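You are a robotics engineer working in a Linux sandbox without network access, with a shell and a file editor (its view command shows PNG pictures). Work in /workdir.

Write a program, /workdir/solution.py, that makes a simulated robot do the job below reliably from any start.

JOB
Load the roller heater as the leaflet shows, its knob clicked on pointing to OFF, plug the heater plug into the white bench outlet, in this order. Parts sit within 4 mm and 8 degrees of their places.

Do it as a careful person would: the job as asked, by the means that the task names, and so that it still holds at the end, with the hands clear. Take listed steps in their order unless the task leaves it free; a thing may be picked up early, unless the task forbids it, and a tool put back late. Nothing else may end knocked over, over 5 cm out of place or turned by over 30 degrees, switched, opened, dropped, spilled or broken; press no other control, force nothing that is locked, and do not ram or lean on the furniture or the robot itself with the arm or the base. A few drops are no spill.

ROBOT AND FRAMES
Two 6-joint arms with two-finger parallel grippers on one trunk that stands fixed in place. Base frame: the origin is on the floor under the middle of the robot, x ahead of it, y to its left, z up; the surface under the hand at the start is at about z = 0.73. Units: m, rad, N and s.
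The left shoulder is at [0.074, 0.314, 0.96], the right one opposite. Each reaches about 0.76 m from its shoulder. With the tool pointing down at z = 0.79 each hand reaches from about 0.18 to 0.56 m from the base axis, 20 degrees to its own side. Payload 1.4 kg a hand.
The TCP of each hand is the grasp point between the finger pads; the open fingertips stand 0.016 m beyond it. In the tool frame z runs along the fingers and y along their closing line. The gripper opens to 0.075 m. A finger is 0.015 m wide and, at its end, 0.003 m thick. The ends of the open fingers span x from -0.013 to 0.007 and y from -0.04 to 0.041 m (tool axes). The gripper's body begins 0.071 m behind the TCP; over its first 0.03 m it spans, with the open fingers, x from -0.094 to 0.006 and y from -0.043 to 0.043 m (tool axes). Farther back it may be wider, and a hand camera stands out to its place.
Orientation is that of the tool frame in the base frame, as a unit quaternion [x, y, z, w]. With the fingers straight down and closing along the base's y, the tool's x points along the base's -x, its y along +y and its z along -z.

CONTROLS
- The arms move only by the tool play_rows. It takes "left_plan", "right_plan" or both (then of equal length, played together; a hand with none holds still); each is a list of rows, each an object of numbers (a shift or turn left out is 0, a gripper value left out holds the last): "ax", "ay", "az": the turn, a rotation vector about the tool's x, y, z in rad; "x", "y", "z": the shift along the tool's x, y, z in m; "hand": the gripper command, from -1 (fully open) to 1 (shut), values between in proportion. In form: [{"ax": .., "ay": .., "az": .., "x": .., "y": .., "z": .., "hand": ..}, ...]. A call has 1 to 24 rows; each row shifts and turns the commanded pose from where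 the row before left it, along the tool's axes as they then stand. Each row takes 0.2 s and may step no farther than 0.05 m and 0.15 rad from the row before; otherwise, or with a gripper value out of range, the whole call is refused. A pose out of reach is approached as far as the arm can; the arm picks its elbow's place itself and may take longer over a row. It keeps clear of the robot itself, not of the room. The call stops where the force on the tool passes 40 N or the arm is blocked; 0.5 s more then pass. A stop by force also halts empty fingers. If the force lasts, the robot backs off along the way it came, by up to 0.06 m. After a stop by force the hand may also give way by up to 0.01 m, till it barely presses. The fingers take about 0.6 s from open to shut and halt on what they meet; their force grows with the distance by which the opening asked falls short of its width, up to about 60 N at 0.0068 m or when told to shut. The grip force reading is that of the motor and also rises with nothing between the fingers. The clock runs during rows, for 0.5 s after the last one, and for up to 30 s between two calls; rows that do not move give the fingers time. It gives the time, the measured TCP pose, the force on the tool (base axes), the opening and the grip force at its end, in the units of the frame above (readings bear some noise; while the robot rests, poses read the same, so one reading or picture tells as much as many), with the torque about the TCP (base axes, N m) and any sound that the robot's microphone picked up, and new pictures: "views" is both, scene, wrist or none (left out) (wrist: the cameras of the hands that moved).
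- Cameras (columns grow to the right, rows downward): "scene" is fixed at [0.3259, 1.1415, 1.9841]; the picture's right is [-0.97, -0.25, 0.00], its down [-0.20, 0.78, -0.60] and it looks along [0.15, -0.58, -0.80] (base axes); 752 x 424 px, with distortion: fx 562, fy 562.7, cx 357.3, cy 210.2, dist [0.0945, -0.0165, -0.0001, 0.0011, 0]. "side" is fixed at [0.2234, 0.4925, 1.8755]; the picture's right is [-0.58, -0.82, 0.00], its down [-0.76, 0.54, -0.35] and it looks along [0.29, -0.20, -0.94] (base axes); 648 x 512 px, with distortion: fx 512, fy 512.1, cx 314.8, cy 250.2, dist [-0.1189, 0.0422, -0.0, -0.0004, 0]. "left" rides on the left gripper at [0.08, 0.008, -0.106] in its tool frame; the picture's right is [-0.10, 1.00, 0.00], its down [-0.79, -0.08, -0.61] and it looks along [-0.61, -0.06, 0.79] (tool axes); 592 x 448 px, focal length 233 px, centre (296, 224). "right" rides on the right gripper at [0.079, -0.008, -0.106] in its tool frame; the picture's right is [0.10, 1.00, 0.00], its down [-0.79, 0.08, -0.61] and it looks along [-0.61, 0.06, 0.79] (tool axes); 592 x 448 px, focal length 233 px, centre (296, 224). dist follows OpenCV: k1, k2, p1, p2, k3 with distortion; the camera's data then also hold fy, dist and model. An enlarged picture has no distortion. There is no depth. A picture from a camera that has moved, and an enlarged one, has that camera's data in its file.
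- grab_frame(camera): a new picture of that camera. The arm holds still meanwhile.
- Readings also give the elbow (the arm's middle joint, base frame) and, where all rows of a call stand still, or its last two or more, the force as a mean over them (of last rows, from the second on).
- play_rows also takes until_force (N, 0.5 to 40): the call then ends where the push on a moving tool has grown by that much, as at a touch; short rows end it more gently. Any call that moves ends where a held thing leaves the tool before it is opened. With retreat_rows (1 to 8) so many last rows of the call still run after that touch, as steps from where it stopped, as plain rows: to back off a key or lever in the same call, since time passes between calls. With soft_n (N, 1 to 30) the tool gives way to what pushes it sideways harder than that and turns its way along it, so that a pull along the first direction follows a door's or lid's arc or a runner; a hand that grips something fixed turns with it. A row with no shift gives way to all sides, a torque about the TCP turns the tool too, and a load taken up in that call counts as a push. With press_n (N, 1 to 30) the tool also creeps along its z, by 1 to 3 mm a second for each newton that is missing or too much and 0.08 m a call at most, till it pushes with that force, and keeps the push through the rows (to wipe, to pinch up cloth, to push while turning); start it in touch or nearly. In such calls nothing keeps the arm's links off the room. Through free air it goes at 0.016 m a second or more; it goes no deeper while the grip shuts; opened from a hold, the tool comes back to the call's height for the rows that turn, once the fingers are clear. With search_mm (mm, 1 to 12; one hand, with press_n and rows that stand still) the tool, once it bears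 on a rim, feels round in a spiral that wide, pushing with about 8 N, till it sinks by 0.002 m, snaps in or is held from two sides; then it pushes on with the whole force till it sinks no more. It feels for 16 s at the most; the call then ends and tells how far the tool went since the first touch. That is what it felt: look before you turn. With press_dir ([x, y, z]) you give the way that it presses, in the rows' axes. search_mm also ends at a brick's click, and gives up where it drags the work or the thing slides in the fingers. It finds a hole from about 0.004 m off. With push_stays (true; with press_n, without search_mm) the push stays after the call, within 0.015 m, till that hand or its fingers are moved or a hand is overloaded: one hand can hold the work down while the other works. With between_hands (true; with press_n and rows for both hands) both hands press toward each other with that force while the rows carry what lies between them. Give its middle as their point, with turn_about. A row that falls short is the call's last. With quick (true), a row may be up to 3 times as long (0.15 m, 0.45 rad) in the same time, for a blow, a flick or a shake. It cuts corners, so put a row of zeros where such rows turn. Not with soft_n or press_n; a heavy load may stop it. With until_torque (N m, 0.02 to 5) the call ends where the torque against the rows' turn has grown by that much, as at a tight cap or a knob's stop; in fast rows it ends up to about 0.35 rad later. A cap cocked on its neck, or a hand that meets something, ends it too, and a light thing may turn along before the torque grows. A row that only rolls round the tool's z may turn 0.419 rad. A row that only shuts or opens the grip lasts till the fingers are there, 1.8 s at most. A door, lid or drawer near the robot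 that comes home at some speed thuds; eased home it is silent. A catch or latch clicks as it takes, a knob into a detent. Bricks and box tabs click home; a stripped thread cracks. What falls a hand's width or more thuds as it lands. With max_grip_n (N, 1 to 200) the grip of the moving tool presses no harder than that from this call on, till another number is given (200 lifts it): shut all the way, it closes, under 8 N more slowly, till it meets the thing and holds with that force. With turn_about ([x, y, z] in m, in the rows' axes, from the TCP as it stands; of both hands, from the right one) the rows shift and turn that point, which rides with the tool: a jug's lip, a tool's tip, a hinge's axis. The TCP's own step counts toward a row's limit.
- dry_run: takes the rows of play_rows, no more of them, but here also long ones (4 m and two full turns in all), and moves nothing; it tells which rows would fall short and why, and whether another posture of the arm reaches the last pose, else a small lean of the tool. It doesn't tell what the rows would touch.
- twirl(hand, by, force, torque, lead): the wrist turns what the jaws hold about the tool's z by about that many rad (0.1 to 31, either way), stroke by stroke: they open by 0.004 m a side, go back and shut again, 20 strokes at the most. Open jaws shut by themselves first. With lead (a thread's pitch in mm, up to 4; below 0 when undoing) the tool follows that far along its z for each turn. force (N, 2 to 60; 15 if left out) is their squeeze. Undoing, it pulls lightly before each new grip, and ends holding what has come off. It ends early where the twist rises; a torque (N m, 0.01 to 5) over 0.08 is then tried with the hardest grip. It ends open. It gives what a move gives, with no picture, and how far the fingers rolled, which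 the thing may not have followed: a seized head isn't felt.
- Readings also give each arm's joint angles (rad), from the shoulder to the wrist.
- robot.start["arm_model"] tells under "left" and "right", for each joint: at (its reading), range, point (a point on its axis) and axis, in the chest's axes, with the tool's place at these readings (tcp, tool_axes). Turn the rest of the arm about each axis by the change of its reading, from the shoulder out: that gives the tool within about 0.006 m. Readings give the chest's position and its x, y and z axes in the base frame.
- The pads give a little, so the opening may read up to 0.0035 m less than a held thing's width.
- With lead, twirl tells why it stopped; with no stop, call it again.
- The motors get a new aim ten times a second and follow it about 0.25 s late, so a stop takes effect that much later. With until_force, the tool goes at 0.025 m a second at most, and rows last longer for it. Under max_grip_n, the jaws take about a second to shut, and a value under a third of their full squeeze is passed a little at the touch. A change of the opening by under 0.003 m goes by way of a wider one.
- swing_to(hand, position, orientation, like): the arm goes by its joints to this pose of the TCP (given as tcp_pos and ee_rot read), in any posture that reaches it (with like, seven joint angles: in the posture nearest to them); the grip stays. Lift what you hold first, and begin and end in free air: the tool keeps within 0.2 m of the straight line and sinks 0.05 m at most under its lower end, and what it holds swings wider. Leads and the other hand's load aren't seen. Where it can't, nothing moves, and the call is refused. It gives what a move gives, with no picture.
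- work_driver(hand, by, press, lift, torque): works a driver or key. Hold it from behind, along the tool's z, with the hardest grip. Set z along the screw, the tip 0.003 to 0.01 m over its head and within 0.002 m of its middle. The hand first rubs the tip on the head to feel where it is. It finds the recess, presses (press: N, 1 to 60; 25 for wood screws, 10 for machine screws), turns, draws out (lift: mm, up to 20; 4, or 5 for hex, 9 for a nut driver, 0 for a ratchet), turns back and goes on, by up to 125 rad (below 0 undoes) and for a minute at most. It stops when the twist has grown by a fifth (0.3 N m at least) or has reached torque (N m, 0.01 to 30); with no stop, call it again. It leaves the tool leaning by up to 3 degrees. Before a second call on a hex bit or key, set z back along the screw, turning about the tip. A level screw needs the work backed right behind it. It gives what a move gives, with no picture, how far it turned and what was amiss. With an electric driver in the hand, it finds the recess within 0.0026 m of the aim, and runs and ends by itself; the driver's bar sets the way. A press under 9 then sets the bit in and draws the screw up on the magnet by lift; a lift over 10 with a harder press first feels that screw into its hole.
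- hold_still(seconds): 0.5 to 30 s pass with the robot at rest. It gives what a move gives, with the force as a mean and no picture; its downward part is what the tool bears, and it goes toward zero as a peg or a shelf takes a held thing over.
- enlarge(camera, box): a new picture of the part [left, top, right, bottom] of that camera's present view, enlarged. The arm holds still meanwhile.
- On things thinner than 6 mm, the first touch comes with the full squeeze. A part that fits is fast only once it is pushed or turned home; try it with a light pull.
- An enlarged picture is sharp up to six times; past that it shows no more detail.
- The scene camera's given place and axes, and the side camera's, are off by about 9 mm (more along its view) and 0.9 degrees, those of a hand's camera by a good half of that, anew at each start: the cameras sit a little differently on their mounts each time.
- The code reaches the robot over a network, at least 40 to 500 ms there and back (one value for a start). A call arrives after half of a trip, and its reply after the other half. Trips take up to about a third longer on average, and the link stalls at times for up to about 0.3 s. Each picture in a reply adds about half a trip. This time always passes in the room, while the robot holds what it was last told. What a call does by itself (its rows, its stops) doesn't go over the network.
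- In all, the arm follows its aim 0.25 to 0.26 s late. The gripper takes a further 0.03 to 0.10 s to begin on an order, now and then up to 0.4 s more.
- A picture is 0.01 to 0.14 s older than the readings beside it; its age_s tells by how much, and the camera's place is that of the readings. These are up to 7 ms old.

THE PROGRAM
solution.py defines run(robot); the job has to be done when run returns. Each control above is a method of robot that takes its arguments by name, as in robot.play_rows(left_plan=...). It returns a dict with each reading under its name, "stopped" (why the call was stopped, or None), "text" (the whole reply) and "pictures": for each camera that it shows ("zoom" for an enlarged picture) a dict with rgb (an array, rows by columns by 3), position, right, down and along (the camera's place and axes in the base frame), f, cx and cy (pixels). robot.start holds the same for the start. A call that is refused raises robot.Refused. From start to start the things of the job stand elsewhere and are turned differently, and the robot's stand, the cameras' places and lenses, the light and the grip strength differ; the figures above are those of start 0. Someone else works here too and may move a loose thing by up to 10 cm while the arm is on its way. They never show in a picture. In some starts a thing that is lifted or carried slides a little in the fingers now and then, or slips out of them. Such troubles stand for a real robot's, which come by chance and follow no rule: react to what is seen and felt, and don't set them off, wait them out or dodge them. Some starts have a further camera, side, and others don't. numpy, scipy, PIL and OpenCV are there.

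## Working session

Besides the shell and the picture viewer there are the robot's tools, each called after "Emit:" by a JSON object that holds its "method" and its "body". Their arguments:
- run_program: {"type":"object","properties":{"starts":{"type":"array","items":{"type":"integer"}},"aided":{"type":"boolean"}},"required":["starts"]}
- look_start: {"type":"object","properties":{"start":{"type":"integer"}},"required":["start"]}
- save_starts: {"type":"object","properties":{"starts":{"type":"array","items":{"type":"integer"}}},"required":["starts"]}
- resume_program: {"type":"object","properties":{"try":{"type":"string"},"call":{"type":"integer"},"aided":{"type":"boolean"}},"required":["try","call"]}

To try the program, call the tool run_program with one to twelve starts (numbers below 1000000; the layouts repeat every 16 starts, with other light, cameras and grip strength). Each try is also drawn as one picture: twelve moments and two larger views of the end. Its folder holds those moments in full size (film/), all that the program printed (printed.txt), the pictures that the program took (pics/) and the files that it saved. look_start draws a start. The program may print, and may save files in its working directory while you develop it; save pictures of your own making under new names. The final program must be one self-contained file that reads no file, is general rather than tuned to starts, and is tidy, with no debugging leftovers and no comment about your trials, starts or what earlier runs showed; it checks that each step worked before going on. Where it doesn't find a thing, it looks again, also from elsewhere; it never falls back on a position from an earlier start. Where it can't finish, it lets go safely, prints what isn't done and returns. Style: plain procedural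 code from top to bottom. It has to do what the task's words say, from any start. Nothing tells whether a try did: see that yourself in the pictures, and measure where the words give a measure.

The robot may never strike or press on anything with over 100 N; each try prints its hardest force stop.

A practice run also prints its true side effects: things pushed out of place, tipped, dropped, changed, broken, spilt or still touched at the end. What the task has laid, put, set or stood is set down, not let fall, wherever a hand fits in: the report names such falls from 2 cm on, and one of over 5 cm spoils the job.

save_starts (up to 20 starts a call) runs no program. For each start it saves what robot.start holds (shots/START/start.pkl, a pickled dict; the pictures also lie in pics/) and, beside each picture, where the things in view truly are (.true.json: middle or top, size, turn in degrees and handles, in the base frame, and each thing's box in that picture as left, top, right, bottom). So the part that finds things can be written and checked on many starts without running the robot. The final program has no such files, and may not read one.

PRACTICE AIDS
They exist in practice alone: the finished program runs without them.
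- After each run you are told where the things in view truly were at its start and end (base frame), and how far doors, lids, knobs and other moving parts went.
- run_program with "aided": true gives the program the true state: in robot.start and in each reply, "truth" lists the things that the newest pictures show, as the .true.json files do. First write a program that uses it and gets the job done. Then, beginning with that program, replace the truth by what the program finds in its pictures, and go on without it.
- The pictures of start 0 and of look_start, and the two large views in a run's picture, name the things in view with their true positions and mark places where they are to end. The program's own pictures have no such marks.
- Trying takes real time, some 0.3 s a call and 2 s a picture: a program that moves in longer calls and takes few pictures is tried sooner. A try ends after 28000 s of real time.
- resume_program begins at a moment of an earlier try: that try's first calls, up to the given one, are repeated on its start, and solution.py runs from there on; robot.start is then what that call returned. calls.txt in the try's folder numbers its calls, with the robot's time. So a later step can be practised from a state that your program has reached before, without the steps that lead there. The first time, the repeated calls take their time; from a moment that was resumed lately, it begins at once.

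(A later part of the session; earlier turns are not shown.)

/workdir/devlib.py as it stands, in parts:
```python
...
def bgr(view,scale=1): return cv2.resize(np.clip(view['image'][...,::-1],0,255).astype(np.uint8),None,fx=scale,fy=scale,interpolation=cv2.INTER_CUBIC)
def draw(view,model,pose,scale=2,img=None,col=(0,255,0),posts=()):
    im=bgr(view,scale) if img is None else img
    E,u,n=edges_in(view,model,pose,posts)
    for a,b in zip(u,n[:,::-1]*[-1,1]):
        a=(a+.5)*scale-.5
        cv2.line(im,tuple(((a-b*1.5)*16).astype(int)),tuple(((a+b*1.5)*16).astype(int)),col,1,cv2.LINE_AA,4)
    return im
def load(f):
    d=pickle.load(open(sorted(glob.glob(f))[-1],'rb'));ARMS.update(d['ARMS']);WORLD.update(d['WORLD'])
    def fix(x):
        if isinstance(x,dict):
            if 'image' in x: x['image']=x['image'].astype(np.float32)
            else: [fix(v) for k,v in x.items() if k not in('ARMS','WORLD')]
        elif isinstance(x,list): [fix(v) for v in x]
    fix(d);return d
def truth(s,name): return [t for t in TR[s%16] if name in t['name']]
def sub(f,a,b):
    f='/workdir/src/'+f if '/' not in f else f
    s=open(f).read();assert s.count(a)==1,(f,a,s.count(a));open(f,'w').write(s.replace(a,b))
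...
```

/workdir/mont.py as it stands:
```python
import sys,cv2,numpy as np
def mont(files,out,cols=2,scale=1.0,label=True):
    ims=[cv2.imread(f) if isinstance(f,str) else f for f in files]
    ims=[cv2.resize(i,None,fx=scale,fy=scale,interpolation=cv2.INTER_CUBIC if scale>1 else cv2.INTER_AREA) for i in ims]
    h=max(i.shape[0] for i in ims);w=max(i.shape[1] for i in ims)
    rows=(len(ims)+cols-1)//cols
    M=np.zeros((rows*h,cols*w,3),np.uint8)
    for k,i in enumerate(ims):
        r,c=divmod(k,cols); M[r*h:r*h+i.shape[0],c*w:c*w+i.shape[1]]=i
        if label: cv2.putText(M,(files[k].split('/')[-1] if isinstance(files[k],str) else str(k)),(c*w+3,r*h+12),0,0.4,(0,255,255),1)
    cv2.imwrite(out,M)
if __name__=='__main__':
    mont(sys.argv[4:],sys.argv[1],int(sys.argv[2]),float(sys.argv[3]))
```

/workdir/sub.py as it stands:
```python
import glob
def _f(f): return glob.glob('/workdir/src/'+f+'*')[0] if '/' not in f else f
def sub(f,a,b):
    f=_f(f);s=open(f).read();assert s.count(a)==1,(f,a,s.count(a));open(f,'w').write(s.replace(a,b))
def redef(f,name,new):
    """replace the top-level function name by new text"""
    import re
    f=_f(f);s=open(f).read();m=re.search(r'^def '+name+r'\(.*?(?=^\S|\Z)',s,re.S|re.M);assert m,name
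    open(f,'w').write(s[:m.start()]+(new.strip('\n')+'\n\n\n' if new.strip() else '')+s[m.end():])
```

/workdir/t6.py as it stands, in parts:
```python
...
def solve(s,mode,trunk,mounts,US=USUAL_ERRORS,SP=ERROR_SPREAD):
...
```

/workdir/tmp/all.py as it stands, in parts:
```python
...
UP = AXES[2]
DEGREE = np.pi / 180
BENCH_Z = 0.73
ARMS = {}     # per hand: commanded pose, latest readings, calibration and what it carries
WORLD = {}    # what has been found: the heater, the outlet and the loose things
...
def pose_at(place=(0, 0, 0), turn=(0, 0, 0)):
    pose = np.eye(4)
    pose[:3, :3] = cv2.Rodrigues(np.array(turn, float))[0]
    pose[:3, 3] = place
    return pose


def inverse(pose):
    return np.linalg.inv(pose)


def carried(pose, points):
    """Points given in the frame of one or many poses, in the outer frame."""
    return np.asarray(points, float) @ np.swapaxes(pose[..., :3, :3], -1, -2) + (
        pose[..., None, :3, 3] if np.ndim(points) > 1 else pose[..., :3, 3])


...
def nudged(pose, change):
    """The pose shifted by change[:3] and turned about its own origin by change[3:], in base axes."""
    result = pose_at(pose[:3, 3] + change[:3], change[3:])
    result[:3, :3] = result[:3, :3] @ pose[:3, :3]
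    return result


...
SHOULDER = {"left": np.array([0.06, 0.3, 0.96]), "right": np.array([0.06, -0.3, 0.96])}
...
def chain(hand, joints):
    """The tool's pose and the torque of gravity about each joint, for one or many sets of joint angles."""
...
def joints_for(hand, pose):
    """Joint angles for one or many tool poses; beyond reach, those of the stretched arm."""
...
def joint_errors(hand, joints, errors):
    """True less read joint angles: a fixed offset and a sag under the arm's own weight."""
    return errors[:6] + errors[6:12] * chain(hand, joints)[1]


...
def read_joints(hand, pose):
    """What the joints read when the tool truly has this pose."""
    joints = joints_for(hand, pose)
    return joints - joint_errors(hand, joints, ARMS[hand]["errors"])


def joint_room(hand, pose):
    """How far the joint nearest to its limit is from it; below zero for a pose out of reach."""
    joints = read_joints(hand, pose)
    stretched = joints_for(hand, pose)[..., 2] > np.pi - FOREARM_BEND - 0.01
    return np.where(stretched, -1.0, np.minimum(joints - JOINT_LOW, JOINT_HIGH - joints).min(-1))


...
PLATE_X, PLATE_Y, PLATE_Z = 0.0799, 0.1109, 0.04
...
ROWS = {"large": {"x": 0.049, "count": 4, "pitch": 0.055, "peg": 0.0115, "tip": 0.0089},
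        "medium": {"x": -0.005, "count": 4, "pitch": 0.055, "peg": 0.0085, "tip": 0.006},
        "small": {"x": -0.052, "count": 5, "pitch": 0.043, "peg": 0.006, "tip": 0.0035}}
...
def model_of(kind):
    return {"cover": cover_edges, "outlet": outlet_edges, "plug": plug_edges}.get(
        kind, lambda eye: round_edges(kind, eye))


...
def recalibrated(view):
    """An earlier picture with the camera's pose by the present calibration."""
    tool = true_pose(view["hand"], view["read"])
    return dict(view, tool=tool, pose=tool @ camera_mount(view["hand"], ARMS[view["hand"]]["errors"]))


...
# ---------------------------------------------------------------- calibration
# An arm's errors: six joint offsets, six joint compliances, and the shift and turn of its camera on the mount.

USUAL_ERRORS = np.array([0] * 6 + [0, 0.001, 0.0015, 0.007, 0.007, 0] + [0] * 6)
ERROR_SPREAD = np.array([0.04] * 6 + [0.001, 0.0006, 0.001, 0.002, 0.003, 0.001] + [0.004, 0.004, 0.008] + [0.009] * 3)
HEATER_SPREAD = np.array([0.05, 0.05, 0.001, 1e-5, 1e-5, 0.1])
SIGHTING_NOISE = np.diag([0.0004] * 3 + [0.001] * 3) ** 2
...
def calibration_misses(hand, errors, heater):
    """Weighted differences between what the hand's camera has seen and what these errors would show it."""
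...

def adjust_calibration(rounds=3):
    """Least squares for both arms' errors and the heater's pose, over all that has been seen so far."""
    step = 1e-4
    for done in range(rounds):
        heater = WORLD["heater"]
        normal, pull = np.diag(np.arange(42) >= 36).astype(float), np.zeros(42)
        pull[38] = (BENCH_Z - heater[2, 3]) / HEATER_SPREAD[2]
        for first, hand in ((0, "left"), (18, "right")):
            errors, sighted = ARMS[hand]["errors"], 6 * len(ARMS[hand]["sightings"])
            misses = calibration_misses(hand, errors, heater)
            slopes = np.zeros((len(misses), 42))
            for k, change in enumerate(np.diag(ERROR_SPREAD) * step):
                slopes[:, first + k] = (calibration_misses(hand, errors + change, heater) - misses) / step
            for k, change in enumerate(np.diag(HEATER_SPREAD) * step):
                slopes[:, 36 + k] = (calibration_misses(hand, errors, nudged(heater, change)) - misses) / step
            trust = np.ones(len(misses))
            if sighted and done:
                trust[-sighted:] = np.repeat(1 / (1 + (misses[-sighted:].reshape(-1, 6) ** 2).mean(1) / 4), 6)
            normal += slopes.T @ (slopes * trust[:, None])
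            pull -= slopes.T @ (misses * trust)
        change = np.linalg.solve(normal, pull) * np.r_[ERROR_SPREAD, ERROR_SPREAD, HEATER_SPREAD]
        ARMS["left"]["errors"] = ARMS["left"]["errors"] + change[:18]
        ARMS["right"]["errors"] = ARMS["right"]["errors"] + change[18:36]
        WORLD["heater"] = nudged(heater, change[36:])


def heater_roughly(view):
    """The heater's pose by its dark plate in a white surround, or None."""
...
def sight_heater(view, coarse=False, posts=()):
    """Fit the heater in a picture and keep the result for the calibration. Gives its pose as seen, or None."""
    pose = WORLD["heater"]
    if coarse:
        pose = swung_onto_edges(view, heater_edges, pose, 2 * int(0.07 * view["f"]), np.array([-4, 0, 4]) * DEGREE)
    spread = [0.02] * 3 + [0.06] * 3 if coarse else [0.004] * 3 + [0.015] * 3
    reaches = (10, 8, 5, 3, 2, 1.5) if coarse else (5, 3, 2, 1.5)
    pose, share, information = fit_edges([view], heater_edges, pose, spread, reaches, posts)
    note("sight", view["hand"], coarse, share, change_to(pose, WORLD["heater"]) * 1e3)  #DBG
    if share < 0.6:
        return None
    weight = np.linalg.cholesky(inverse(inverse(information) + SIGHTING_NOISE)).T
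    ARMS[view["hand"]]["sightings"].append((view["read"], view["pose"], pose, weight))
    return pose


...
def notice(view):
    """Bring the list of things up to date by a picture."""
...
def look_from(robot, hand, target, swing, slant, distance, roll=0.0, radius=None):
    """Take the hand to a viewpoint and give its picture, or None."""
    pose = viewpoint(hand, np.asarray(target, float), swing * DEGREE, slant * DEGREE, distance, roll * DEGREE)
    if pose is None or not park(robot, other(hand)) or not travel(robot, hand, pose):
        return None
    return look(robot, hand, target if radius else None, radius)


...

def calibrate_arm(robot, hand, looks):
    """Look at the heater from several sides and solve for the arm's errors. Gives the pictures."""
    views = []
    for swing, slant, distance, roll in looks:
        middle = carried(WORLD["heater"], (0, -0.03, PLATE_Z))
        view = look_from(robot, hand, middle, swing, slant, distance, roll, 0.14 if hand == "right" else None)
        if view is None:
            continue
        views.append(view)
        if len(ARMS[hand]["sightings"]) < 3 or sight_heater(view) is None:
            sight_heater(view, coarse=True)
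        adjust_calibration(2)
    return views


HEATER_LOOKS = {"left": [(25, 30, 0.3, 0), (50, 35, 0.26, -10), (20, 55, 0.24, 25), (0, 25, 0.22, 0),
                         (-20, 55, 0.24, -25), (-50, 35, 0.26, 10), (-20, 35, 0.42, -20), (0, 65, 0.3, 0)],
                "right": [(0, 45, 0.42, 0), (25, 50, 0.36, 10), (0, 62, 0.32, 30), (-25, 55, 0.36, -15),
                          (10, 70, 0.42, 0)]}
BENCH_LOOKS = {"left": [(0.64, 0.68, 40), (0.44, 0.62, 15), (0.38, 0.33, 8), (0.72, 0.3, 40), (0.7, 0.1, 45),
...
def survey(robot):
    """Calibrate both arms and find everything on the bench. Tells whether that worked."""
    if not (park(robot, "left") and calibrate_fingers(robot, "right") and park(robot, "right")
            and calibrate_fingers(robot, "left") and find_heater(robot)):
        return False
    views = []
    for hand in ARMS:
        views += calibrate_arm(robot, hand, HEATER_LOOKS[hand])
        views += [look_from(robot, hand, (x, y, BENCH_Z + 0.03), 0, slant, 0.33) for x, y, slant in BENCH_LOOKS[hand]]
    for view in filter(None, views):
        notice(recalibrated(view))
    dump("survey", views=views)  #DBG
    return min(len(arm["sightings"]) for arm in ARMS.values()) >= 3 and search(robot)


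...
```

```bash
cd /workdir; cat harness.py | tail -30; cat ex/e2.py; cat ex/e3.py
```

```text
# ---- development harness
import pickle as _pk, time as _time
np.set_printoptions(precision=2, suppress=True, linewidth=200)
_LOG = {"t": 0.0, "n": 0, "truth": None}
def note(*a):
    with open("log.txt", "a") as f:
        print("%6.1f #%d c%.0f" % (_LOG["t"], _LOG["n"], _time.process_time()), *[round(float(x), 4) if isinstance(x, (float, np.floating)) else x for x in a], file=f)
def _light(x):
    if isinstance(x, dict): return {k: (np.round(v).astype(np.uint8) if k == "image" else _light(v)) for k, v in x.items()}
    if isinstance(x, list): return [_light(v) for v in x]
    return x
def dump(tag, **data):
    data = _light(data); data.update(ARMS=ARMS, WORLD=WORLD, truth=_LOG["truth"], n=_LOG["n"])
    _pk.dump(data, open("d%04d_%s.pkl" % (_LOG["n"], tag), "wb"))
class _Spy:
    def __init__(self, robot): self._r = robot; self.start = robot.start; self.Refused = robot.Refused
    def __getattr__(self, name):
        f = getattr(self._r, name)
        def call(**k):
            r = f(**k); _LOG["n"] += 1; _LOG["t"] = r.get("time_s", _LOG["t"]); _LOG["truth"] = r.get("truth", _LOG["truth"]); _LOG["reply"] = r
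            extra = [l for l in r["text"].split("\n") if not l.startswith(("left_", "right_", "time_s", "chest", "left joints", "right joints")) and l.strip()]
            if name not in ("grab_frame", "enlarge") and extra: note("  text:", " | ".join(extra)[:330])
            return r
        return call
def experiment(robot):
    begin(robot.start)
    note("survey", survey(robot), missing())
    for h in ARMS: note(h, ARMS[h]["errors"] * 1e3)
    dump("world")
    close = {}
    def shots(h, name, t, r, L):
        close[name] = close.get(name, []) + [look_from(robot, h, t, sw, sl, d, 0, r) for sw, sl, d in L]
    if LAYOUT(robot.start) in (0, 3, 7):
        shots("right", "plug", middle_of(things_of("plug")[0]), .038, ((-20, 20, .17), (-45, 50, .17), (45, 50, .17), (-15, 68, .2), (70, 40, .2), (10, 55, .17)))
        shots("left", "outlet", things_of("outlet")[0]["pose"][:3, 3], .06, ((0, 50, .17), (-20, 65, .17), (20, 65, .17)))
        dump("close", close=close)
def experiment(robot):
    restore();V=[];take_readings(robot.start);a=ARMS["right"];a["command"]=a["read"];P=tool_of("right");q=joints_for("right",P)
    V.append(look(robot,"right"))
    for dq in ([-.3,0,0,0,0,0],[0,-.42,-.65,.1,0,0],[0,0,0,-.3,0,0],[0,0,-.3,0,0,0],[0,-.2,0,0,0,0]):
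        follow(robot,"right",[chain("right",np.linspace(q,q+dq,8))[0][1:]])
        V.append(look(robot,"right"))
        follow(robot,"right",[chain("right",np.linspace(q+dq,q,8))[0][1:]])
        V.append(look(robot,"right"));note(_LOG["reply"]["text"][:300])
    dump("x",V=V)
```

View /workdir/start0/pics/000_scene.png

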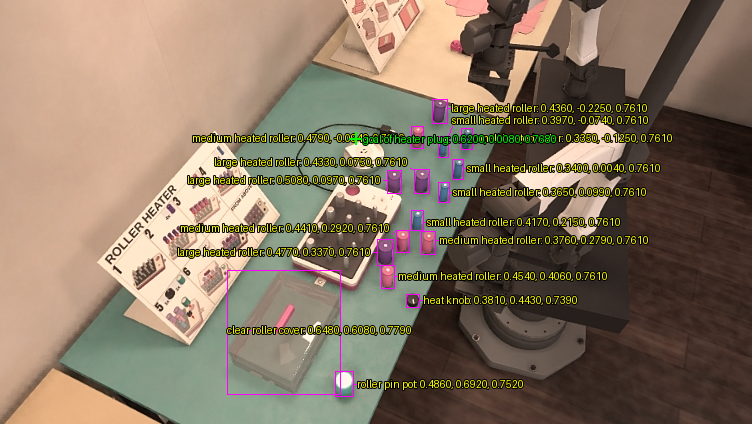

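```bash
cd /workdir; cat t7.py; grep -n "errors" src/* | grep -v "^src/40" | cut -c1-170
```

```text
from devlib import *
import devlib
D=pickle.load(open('tmp/land.pkl','rb'))
G=devlib.__dict__
NAMES=['UPPER_ARM','FOREARM','WRIST_LINK','SHOULDER_OUT','sy','tz','tpitch','hscale','rscale','focal','hz']
SIG=dict(UPPER_ARM=.003,FOREARM=.003,WRIST_LINK=.003,SHOULDER_OUT=.003,sy=.003,tz=.005,tpitch=.02,hscale=.01,rscale=.01,focal=.01,hz=.002)
NOM={k:G[k] for k in NAMES[:4]}
def make(s):
    o=D[s];A=o['ARMS'];S=o['S'];H0=o['heater'];ARMS.update(A)
    hands=np.array([x['hand'] for x in S]);reads=np.array([x['read'] for x in S]);loc=np.array([x['local'] for x in S]);true=np.array([x['true'] for x in S])
    Q={h:joints_for(h,reads[hands==h]) for h in A};HS={h:[np.array(p) for p in zip(*A[h]['sightings'])] for h in A};QH={h:joints_for(h,HS[h][0]) for h in A}
    C=np.zeros((len(S),4,4))
    for h in A: C[hands==h]=true_pose(h,reads[hands==h])@camera_mount(h,A[h]['errors'])
    Cov=np.array([c[:3,:3]@x['C']@c[:3,:3].T+np.eye(3)*.0007**2 for c,x in zip(C,S)]);W=np.swapaxes(np.linalg.cholesky(inverse(Cov)),1,2)
    def res(p,g,SP,tr):
        ARMS.update(A);G.update({k:NOM[k]+g[k] for k in NOM})
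        E={'left':p[:18]*SP+USUAL_ERRORS,'right':p[18:36]*SP+USUAL_ERRORS};H=nudged(H0,p[36:42]*HEATER_SPREAD)
        T=p[42:48]*tr+[0,0,g['tz'],0,g['tpitch'],0];c=pose_at((0,0,.96));r=[p[:36],p[42:],p[[39,40]],[(H[2,3]-.73-g['hz'])/.0005]];m=np.zeros((len(S),3));hh=[]
        for h,e in E.items():
            X=nudged(c,T)@inverse(c)@pose_at((0,g['sy']*(1 if h=='left' else -1),0));M=camera_mount(h,e)
            cam=lambda q:X@chain(h,q+joint_errors(h,q,e))[0]@M
            k=hands==h;sc=np.array([1,1,1+g['focal']]);m[k]=(W[k]@((cam(Q[h])@np.c_[loc[k]*(1+g['rscale'])*sc,np.ones(k.sum())][:,:,None])[:,:3,0]-true[k])[:,:,None])[:,:,0]
            _,cams,seen,wt=HS[h];L=inverse(cam(QH[h]))@H;L[:,:3,3]/=(1+g['hscale'])*sc
            hh.append((wt@change_to(cams@L,seen)[:,:,None])[:,:,0])
            for tips,dirs in A[h]['fingertips']:
                l=carried(inverse(M),tips)/sc;r.append((l[:,:2]/l[:,2:]-dirs).ravel()/.001)
        G.update(NOM)
        return np.concatenate(r),m,np.vstack(hh)
    p0=np.r_[(A['left']['errors']-USUAL_ERRORS)/ERROR_SPREAD,(A['right']['errors']-USUAL_ERRORS)/ERROR_SPREAD,np.zeros(12)]
    return res,p0,S
M={s:make(s) for s in D}
def fit(names,tr,SP=ERROR_SPREAD,its=7):
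    g={k:0. for k in NAMES};P={s:M[s][1].copy() for s in D}
    for it in range(its):
        As=np.eye(len(names));bs=-np.array([g[k]/SIG[k] for k in names]);keep={};cost=0;MM={}
        for s in D:
            f=lambda p,g:np.concatenate([x.ravel() for x in M[s][0](p,g,SP,tr)])
            a,m,h=M[s][0](P[s],g,SP,tr);r=f(P[s],g);sc=4 if it>2 else 400
            w=np.r_[np.ones(len(a)),np.repeat(1/(1+(m**2).mean(1)/sc),3),np.repeat(1/(1+(h**2).mean(1)/sc),6)]
            cost+=(a**2).sum()+12*np.log1p((m**2).mean(1)/4).sum()+24*np.log1p((h**2).mean(1)/4).sum();MM[s]=(m,h)
            J=np.stack([(f(P[s]+1e-4*e,g)-r)/1e-4 for e in np.eye(48)]+[(f(P[s],{**g,k:g[k]+1e-4*SIG[k]})-r)/1e-4 for k in names],1)
            A=J.T@(J*w[:,None]);b=-J.T@(w*r);A[36:42,36:42]+=1e-6*np.eye(6);K=np.linalg.solve(A[:48,:48],np.c_[A[:48,48:],b[:48]]);keep[s]=K
            As=As+A[48:,48:]-A[48:,:48]@K[:,:-1];bs=bs+b[48:]-A[48:,:48]@K[:,-1]
        d=np.linalg.solve(As,bs) if names else np.zeros(0)
        for k,x in zip(names,d): g[k]+=x*SIG[k]
        for s in D: P[s]+=keep[s][:,-1]-keep[s][:,:-1]@d
    E=np.vstack([P[s][:36].reshape(2,18)*SP+USUAL_ERRORS for s in D])
    print(round(cost),{k:round(float(g[k])*1e3,1) for k in names},'trunk sd',np.std([P[s][42:]*tr for s in D],0)*1e3);print('   ',np.round(E.mean(0)*1e3,1),np.round(E.std(0)*1e3,1))
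    return g,P,MM
if __name__=='__main__':
    tr=np.array([.01,.01,0,0,0,.04])
    fit([],tr);fit(['tz','tpitch'],tr);fit(['hscale','rscale','focal','hz'],tr);g,P,MM=fit(NAMES,tr);fit(NAMES,np.array([.01,.01,.003,.01,.01,.04]))
    for s in (1,7,8): print(s,[(x['hand'][0],x['iv'],x['id'],np.round(m).tolist()) for x,m in zip(M[s][2],MM[s][0]) if np.abs(m).max()>5])
src/20_arm.py:60:def joint_errors(hand, joints, errors):
src/20_arm.py:62:    return errors[:6] + errors[6:12] * chain(hand, joints)[1]
src/20_arm.py:65:def true_pose(hand, read, errors=None):
src/20_arm.py:67:    return chain(hand, joints + joint_errors(hand, joints, ARMS[hand]["errors"] if errors is None else errors))[0]
src/20_arm.py:73:    return joints - joint_errors(hand, joints, ARMS[hand]["errors"])
src/30_vision.py:37:            "pose": tool @ camera_mount(hand, ARMS[hand]["errors"]),
src/30_vision.py:49:def camera_mount(hand, errors):
src/30_vision.py:50:    return ARMS[hand]["mount"] @ pose_at(errors[12:15], errors[15:18])
src/30_vision.py:63:        local = carried(inverse(tool_of(hand) @ camera_mount(hand, arm["errors"])), around)
src/30_vision.py:83:    return dict(view, tool=tool, pose=tool @ camera_mount(view["hand"], ARMS[view["hand"]]["errors"]))
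src/35_move.py:22:        ARMS[hand] = {"errors": USUAL_ERRORS, "fingertips": [], "sightings": [], "lag": np.zeros(6), "load": None,
src/45_survey.py:53:    """Look at the heater from several sides and solve for the arm's errors. Gives the pictures."""
```

```bash
cd /workdir; cat > tmp/ed.py <<'EOF'
import sys; sys.path.insert(0,'/workdir')
from sub import *
redef('20','true_pose','''
def trunk_pose(errors):
    """How the trunk truly stands: a little lower than read, and leaning."""
    chest = pose_at(SHOULDER["left"][2] * UP)
    return nudged(chest, np.r_[0, 0, errors[18:21], 0]) @ inverse(chest)


def true_pose(hand, read, errors=None):
    errors = ARMS[hand]["errors"] if errors is None else errors
    joints = joints_for(hand, read)
    return trunk_pose(errors) @ chain(hand, joints + joint_errors(hand, joints, errors))[0]


def true_joints(hand, pose):
    return joints_for(hand, inverse(trunk_pose(ARMS[hand]["errors"])) @ pose)
''')
sub('20','''    joints = joints_for(hand, pose)
    return joints - joint_errors''','''    joints = true_joints(hand, pose)
    return joints - joint_errors''')
sub('20','stretched = joints_for(hand, pose)','stretched = true_joints(hand, pose)')
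sub('40','''# An arm's errors: six joint offsets, six joint compliances, and the shift and turn of its camera on the mount.

USUAL_ERRORS = np.array([0] * 6 + [0, 0.001, 0.0015, 0.007, 0.007, 0] + [0] * 6)
ERROR_SPREAD = np.array([0.04] * 6 + [0.001, 0.0006, 0.001, 0.002, 0.003, 0.001] + [0.004, 0.004, 0.008] + [0.009] * 3)
''','''# An arm's errors: six joint offsets, six joint compliances, the shift and turn of its camera on the mount,
# and the height and the two tilts of the trunk, which both arms share.

USUAL_ERRORS = np.array([0, 3, 8, 12, 0, 8] + [0, 1, 1.55, 7.5, 12.5, 0] + [0] * 6 + [-3.5, 0, -16]) / 1000
ERROR_SPREAD = np.array([28, 14, 16, 45, 32, 40] + [0.1, 0.5, 0.7, 2, 2.5, 1] + [4, 4, 7.5] + [7] * 3 + [2, 5, 5]) / 1000
''')
redef('40','adjust_calibration','''
def adjust_calibration(rounds=3):
    """Least squares for both arms' errors and the heater's pose, over all that has been seen so far."""
    step = 1e-4
    columns = {"left": np.r_[6:24, 42:45], "right": np.r_[24:45]}
    for done in range(rounds):
        heater = WORLD["heater"]
        normal, pull = np.diag(np.arange(45) < 6).astype(float), np.zeros(45)
        pull[2] = (BENCH_Z - heater[2, 3]) / HEATER_SPREAD[2]
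        for hand, arm in ARMS.items():
            errors, sighted = arm["errors"], 6 * len(arm["sightings"])
            misses = calibration_misses(hand, errors, heater)
            slopes = np.zeros((len(misses), 45))
            for k, change in enumerate(np.diag(HEATER_SPREAD) * step):
                slopes[:, k] = (calibration_misses(hand, errors, nudged(heater, change)) - misses) / step
            for k, change in zip(columns[hand], np.diag(ERROR_SPREAD) * step):
                slopes[:, k] = (calibration_misses(hand, errors + change, heater) - misses) / step
            trust = np.ones(len(misses))
            if sighted and done:
                trust[-sighted:] = np.repeat(1 / (1 + (misses[-sighted:].reshape(-1, 6) ** 2).mean(1) / 4), 6)
            normal += slopes.T @ (slopes * trust[:, None])
            pull -= slopes.T @ (misses * trust)
        change = np.linalg.solve(normal, pull)
        WORLD["heater"] = nudged(heater, change[:6] * HEATER_SPREAD)
        for hand, arm in ARMS.items():
            arm["errors"] = arm["errors"] + change[columns[hand]] * ERROR_SPREAD
''')
sub('40','np.array([-4, 0, 4]) * DEGREE','np.arange(-8, 9, 4) * DEGREE')
redef('45','calibrate_arm','''
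def calibrate_arm(robot, hand, looks, needed):
    """Look at the heater from several sides and solve for the arm's errors. Gives the pictures."""
    views, unused = [], []
    sightings = ARMS[hand]["sightings"]
    for swing, slant, distance, roll in looks:
        if len(sightings) >= needed:
            break
        middle = carried(WORLD["heater"], (0, -0.03, PLATE_Z))
        view = look_from(robot, hand, middle, swing, slant, distance, roll, 0.14 if hand == "right" else None)
        if view is None:
            continue
        views.append(view)
        if (len(sightings) < 3 or sight_heater(view) is None) and sight_heater(view, coarse=True) is None:
            unused.append(view)
            continue
        adjust_calibration(2)
        unused = [old for old in unused if sight_heater(recalibrated(old), coarse=True) is None]
    adjust_calibration(2)
    return views
''')
sub('45','''(-20, 35, 0.42, -20), (0, 65, 0.3, 0)],''','''(-20, 35, 0.42, -20), (0, 65, 0.3, 0),
                         (30, 45, 0.34, 15), (-30, 45, 0.3, 0), (0, 40, 0.28, 20)],''')
sub('45','''(10, 70, 0.42, 0)]}''','''(10, 70, 0.42, 0), (-12, 48, 0.38, 15), (15, 58, 0.34, -20), (0, 52, 0.3, 0)]}''')
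sub('45','calibrate_arm(robot, hand, HEATER_LOOKS[hand])','calibrate_arm(robot, hand, HEATER_LOOKS[hand], 9 if hand == "left" else 5)')
EOF
python tmp/ed.py; cat > t8.py <<'EOF'
# recalibrate offline on the stored survey pictures, compare things with the truth
from devlib import *
import devlib
devlib.VERB=False
for s in (0,1,3,4,5,6,7,8,10,14):
    d=load(f'runs/010_start{s}/d*survey.pkl');V=d['views']
    for h,a in ARMS.items(): a['errors']=np.r_[a['errors'],USUAL_ERRORS[18:]]
    adjust_calibration(5)
    for h in ARMS: ARMS[h]['sightings']=[]
    n={'left':0,'right':0}
    for v in V:
        if v is None: continue
        k=n[v['hand']];n[v['hand']]+=1
        if k<(8 if v['hand']=='left' else 5):
            v=recalibrated(v)
            if sight_heater(v) is None: sight_heater(v,True)
    adjust_calibration(4)
    P={'left':[],'right':[]}
    for i,v in enumerate(V):
        if v is None: continue
        v=recalibrated(v);WORLD['things']=[];notice(v)
        P[v['hand']]+=[(i,t['kind'],t['pose'][:3,3]) for t in WORLD['things'] if t['kind'] in ROWS]
    from scipy.optimize import least_squares
    T={k:np.array([t['centre'][:2] for t in truth(s,k)]) for k in ROWS}
    def res(p,L):
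        X=pose_at((p[0],p[1],0),(0,0,p[2]));o=[]
        for i,k,x in L:
            e=carried(X,x)[:2]-T[k];o.append(e[np.linalg.norm(e,axis=1).argmin()])
        return np.array(o)
    p=least_squares(lambda p:res(p,P['left']).ravel(),np.zeros(3),loss='cauchy',f_scale=.01).x
    p=least_squares(lambda p:res(p,P['left']).ravel(),p,loss='cauchy',f_scale=.002).x
    print(s,[len(a['sightings']) for a in ARMS.values()],ARMS['left']['errors'][18:]*1e3,p*1e3)
    for h in P:
        r=res(p,P[h])*1e3;I=np.array([x[0] for x in P[h]])
        print('   ',h,' '.join('%d:(%.0f,%.0f)'%(i,*np.median(r[I==i],0)) for i in np.unique(I)))
EOF
time python t8.py
```

```text
0 [8, 5] [ -2.19    1.616 -10.447] [-3.542 -7.793 60.133]
    left 0:(-1,-1) 1:(1,-1) 2:(2,1) 3:(1,2) 4:(-0,-0) 5:(3,0) 6:(-0,-1) 7:(0,-0) 9:(-3,1) 10:(1,-0) 12:(10,-2) 13:(-4,1)
    right 16:(1,-3) 17:(1,-1) 18:(4,1) 19:(5,1) 20:(4,-1) 21:(5,-3) 22:(5,-2)
1 [8, 5] [ -2.747   0.705 -14.119] [ 6.441  0.709 16.404]
    left 0:(-1,1) 1:(1,1) 2:(-0,1) 3:(-1,-0) 5:(1,-0) 6:(-1,2) 7:(1,1) 10:(-1,-0) 11:(1,0) 12:(-1,1) 13:(1,-2)
    right 17:(0,0) 19:(-3,3) 20:(16,19) 21:(4,0) 22:(-24,-14)
3 [8, 5] [ -3.275   0.064 -13.575] [ 8.522 -2.663 22.315]
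    left 1:(1,-0) 5:(1,1) 10:(0,1) 13:(-0,-1)
    right 19:(2,1) 20:(5,0) 21:(9,2) 22:(1,-2)
4 [8, 5] [ -3.333   2.969 -16.372] [ 3.302 -0.48  14.964]
    left 1:(-0,1) 2:(-1,0) 5:(-0,0) 6:(-0,1) 7:(0,0) 10:(-0,2) 13:(0,-1)
    right 14:(-1,-1) 17:(-1,-1) 19:(-2,2) 20:(-2,-2) 21:(1,-1) 22:(-0,1)
5 [8, 5] [ -3.523   2.342 -18.559] [ -7.385   2.361 -52.592]
    left 0:(0,0) 1:(-0,-0) 2:(0,-0) 3:(2,1) 4:(1,-0) 5:(0,-0) 6:(-0,1) 7:(1,-1) 10:(-0,1) 11:(1,-0) 12:(0,-2) 13:(-1,0)
    right 14:(-0,-1) 17:(-0,-1) 18:(1,1) 19:(-2,1) 20:(-1,-2) 21:(-2,-3) 22:(-3,-0)
6 [8, 5] [ -3.165   2.315 -14.106] [ 3.599  1.32  -0.024]
    left 0:(-1,1) 1:(0,-0) 2:(-0,1) 3:(-0,1) 5:(1,-0) 6:(0,-0) 7:(0,-0) 10:(-0,0) 12:(-1,1) 13:(1,-1)
    right 19:(-3,2) 20:(-0,-0) 21:(-1,-2) 22:(-4,-1)
7 [8, 5] [ -3.326   5.053 -12.26 ] [ 3.087  2.723 18.204]
    left 0:(-0,1) 2:(-0,0) 3:(-0,1) 5:(0,1) 9:(1,1) 10:(-1,2) 12:(0,-0) 13:(0,-2)
    right 18:(0,2) 19:(-2,1) 20:(10,9) 21:(1,-0) 22:(0,2)
8 [8, 5] [ -3.788   0.344 -13.378] [9.748 1.293 8.2  ]
    left 0:(-1,0) 1:(0,-0) 2:(0,-0) 3:(2,0) 4:(1,-1) 5:(1,0) 6:(-0,1) 7:(0,-0) 9:(-2,2) 10:(0,1) 11:(1,1) 12:(0,0) 13:(-0,-2)
    right 14:(-0,-0) 16:(1,0) 17:(0,-0) 18:(-0,2) 19:(-3,0) 20:(21,22) 21:(0,-2) 22:(-28,-13)
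10 [8, 5] [ -2.77   -1.342 -12.841] [ -5.283  -0.347 -13.589]
    left 1:(-1,1) 2:(-0,0) 5:(1,1) 6:(0,0) 7:(0,0) 10:(-0,0) 11:(-1,0) 13:(0,-1)
    right 14:(-0,1) 17:(2,2) 18:(-0,2) 19:(-1,1) 20:(-1,-0) 21:(-1,-2) 22:(-1,-0)
14 [8, 5] [ -2.861  -0.171 -15.154] [ 1.267 -3.596 15.187]
    left 1:(0,-0) 2:(0,-0) 3:(2,-1) 5:(1,0) 6:(0,-0) 7:(-0,-1) 10:(0,1) 13:(-1,0)
    right 14:(2,-2) 16:(1,-1) 17:(-1,-2) 18:(1,-1) 19:(-0,1) 20:(0,-3) 21:(-0,-3) 22:(-2,-1)
real	2m15.990s
user	2m13.809s
sys	0m4.041s
```

```bash
cd /workdir; cat > t9.py <<'EOF'
from devlib import *
import devlib
devlib.VERB=False
s=8
d=load(f'runs/010_start{s}/d*survey.pkl');V=d['views']
for h,a in ARMS.items(): a['errors']=np.r_[a['errors'],USUAL_ERRORS[18:]]
adjust_calibration(5)
for h in ARMS: ARMS[h]['sightings']=[]
for v in V[:8]+V[14:19]:
    v=recalibrated(v)
    if sight_heater(v) is None: sight_heater(v,True)
adjust_calibration(4)
X=inverse(pose_at((.009748,.001293,0),(0,0,.0082)))
ims=[]
for i in (19,20,21,22):
    v=recalibrated(V[i]);im=bgr(v,1)
    print(i,joints_for('right',v['read']),v['read'][:3,3])
    for k in ROWS:
        for t in truth(s,k): draw(v,model_of(k),X@pose_at((*t['centre'][:2],.73)),1,im)
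    draw(v,heater_edges,WORLD['heater'],1,im)
    ims.append(im)
cv2.imwrite('tmp/a.png',np.vstack([np.hstack(ims[:2]),np.hstack(ims[2:])]))
EOF
python t9.py; tail -22 runs/010_start8/calls.txt | cut -c1-200
```

```text
19 [ 0.909  0.522  1.948  1.264 -0.011  0.064] [0.304 0.015 0.969]
20 [ 0.592  0.903  2.553  1.28  -0.016  0.058] [ 0.486 -0.014  0.963]
21 [ 0.271  0.918  2.572  1.291 -0.016  0.061] [ 0.554 -0.162  0.96 ]
22 [ 0.376  0.489  1.909  1.362 -0.013  0.066] [ 0.4   -0.165  0.973]
37 71.0 s play_rows
38 76.5 s play_rows
39 78.3 s play_rows
40 78.4 s enlarge
41 83.6 s play_rows
42 83.7 s enlarge
43 84.8 s hold_still
44 84.9 s enlarge
45 89.9 s play_rows
46 90.0 s enlarge
47 94.0 s play_rows
48 94.1 s enlarge
49 99.2 s play_rows
50 99.3 s enlarge
51 105.1 s play_rows
52 105.1 s grab_frame
53 107.4 s play_rows
54 107.5 s grab_frame
55 109.6 s play_rows
56 109.7 s grab_frame
57 111.8 s play_rows
58 111.9 s grab_frame
```

View /workdir/tmp/a.png

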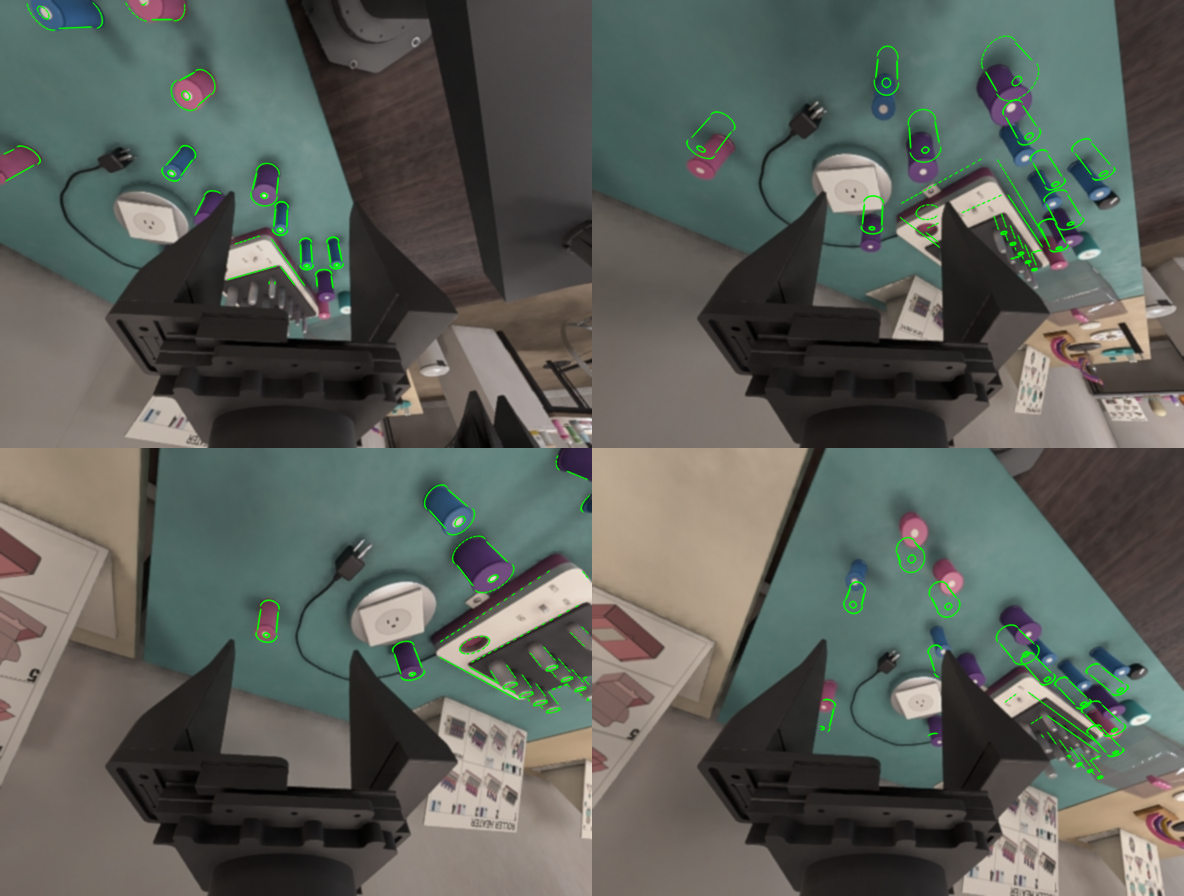

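```bash
cd /workdir; ls runs/011* runs/012*; cat runs/012*/calls.txt | head -8; cat runs/011*/log.txt | cut -c1-200 | head; cat > t9b.py <<'EOF'
exec(open('t9.py').read().split('ims=[]')[0])
E={h:ARMS[h]['errors'] for h in ARMS};H=WORLD['heater']
ims=[]
for r in ('011','012'):
  W=load(f'runs/{r}_start8/d*.pkl')['V']
  for h in ARMS: ARMS[h]['errors']=E[h]
  for i in range(len(W)):
    v=recalibrated(W[i]);im=bgr(v,1)
    print(r,i,joints_for('right',v['read']),v['read'][:3,3])
    for k in ROWS:
        for t in truth(s,k): draw(v,model_of(k),X@pose_at((*t['centre'][:2],.73)),1,im)
    ims.append(cv2.resize(im[:300,50:550],(375,225)))
ims+=[ims[0]*0]*(-len(ims)%4)
cv2.imwrite('tmp/a.png',np.vstack([np.hstack(ims[i:i+4]) for i in range(0,len(ims),4)]))
EOF
python t9b.py
```

```text
runs/011_start8:
calls.txt
d0066_x.pkl
film
film.png
log.txt
pics
printed.txt
solution.py

runs/012_start8:
calls.txt
d0079_x.pkl
film
film.png
log.txt
pics
printed.txt
solution.py
1 2.9 s play_rows
2 6.7 s play_rows
3 7.0 s enlarge
4 11.6 s play_rows
5 16.0 s play_rows
6 16.1 s enlarge
7 19.4 s play_rows
8 19.5 s grab_frame
   0.0 #59 c1 [ 0.39 -0.08  1.03] dict_keys(['stopped', 'text', 'taken', 'pictures'])
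 107.6 #60 c1 [0.592, 0.899, 0.0, 0.59, 1.272, 1.59, 0.061]
 107.6 #61 c1 [ 0.39 -0.08  1.03] dict_keys(['stopped', 'text', 'taken', 'pictures'])
 108.9 #62 c1 [0.592, 0.899, 0.0, 0.59, 1.272, 1.59, 0.061]
 108.9 #63 c1 [ 0.39 -0.08  1.03] dict_keys(['stopped', 'text', 'taken', 'pictures'])
 110.1 #64 c1 [0.592, 0.899, 0.0, 0.59, 1.272, 1.59, 0.061]
 110.1 #65 c1 [ 0.39 -0.08  1.03] dict_keys(['stopped', 'text', 'taken', 'pictures'])
 111.3 #66 c1 [0.592, 0.899, 0.0, 0.588, 1.272, 1.59, 0.061]
 111.3 #66 c1 endTraceback (most recent call last):
  File "/workdir/t9b.py", line 8, in <module>
    v=recalibrated(W[i]);im=bgr(v,1)
  File "/workdir/tmp/all.py", line 373, in recalibrated
    tool = true_pose(view["hand"], view["read"])
                     ~~~~^^^^^^^^
KeyError: 'hand'
```

View /workdir/tmp/a.png

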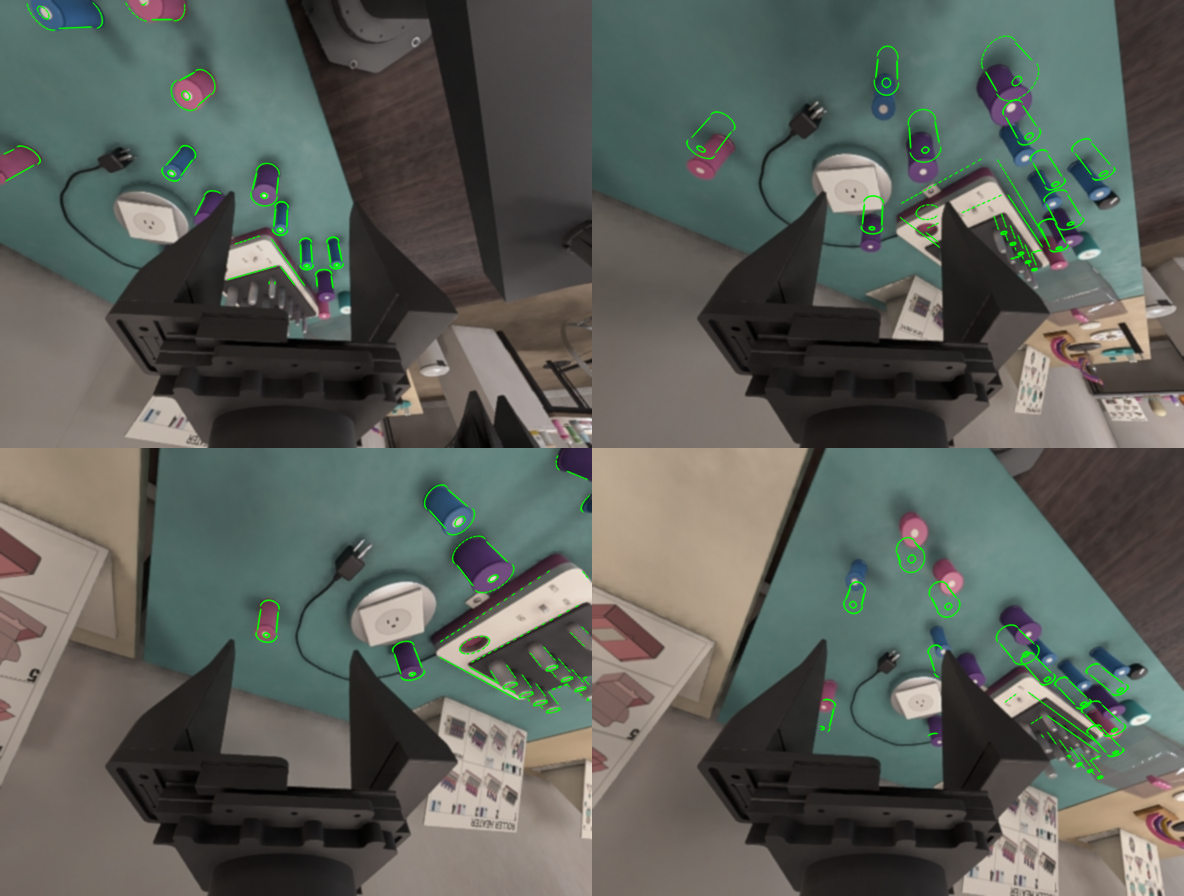

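```bash
cd /workdir; sed -i "s/for r in ('011','012')/V0=V\nfor r in ('012',)/; s/\['V'\]$/['V'];W=[V0[20]]+W/" t9b.py; python t9b.py; cat runs/012*/log.txt | cut -c1-330 | head -5
```

```text
012 0 [ 0.592  0.903  2.553  1.28  -0.016  0.058] [ 0.486 -0.014  0.963]
012 1 [ 0.589  0.898  2.54   1.271 -0.02   0.061] [ 0.487 -0.015  0.962]
012 2 [ 0.297  0.908  2.557  1.283 -0.021  0.061] [ 0.55  -0.151  0.961]
012 3 [ 0.584  0.925  2.595  1.298 -0.019  0.064] [ 0.49  -0.016  0.963]
012 4 [ 0.588  0.488  1.927  1.403 -0.017  0.063] [ 0.359 -0.101  0.979]
012 5 [ 0.587  0.88   2.512  1.263 -0.022  0.063] [ 0.485 -0.018  0.963]
012 6 [ 0.587  0.891  2.527  0.969 -0.023  0.061] [0.544 0.02  0.986]
012 7 [ 0.587  0.911  2.574  1.288 -0.016  0.061] [ 0.488 -0.015  0.964]
012 8 [ 0.587  0.894  2.259  1.284 -0.015  0.062] [ 0.438 -0.048  0.891]
012 9 [ 0.587  0.918  2.594  1.305 -0.021  0.061] [ 0.488 -0.016  0.966]
012 10 [ 0.589  0.726  2.598  1.308 -0.023  0.065] [ 0.479 -0.022  1.061]
012 11 [ 0.589  0.896  2.564  1.288 -0.018  0.064] [ 0.486 -0.016  0.969]
 110.9 #63 c1 taken
 115.2 #67 c1 taken
 118.7 #71 c1 taken
 122.1 #75 c1 taken
 125.7 #79 c1 taken
```

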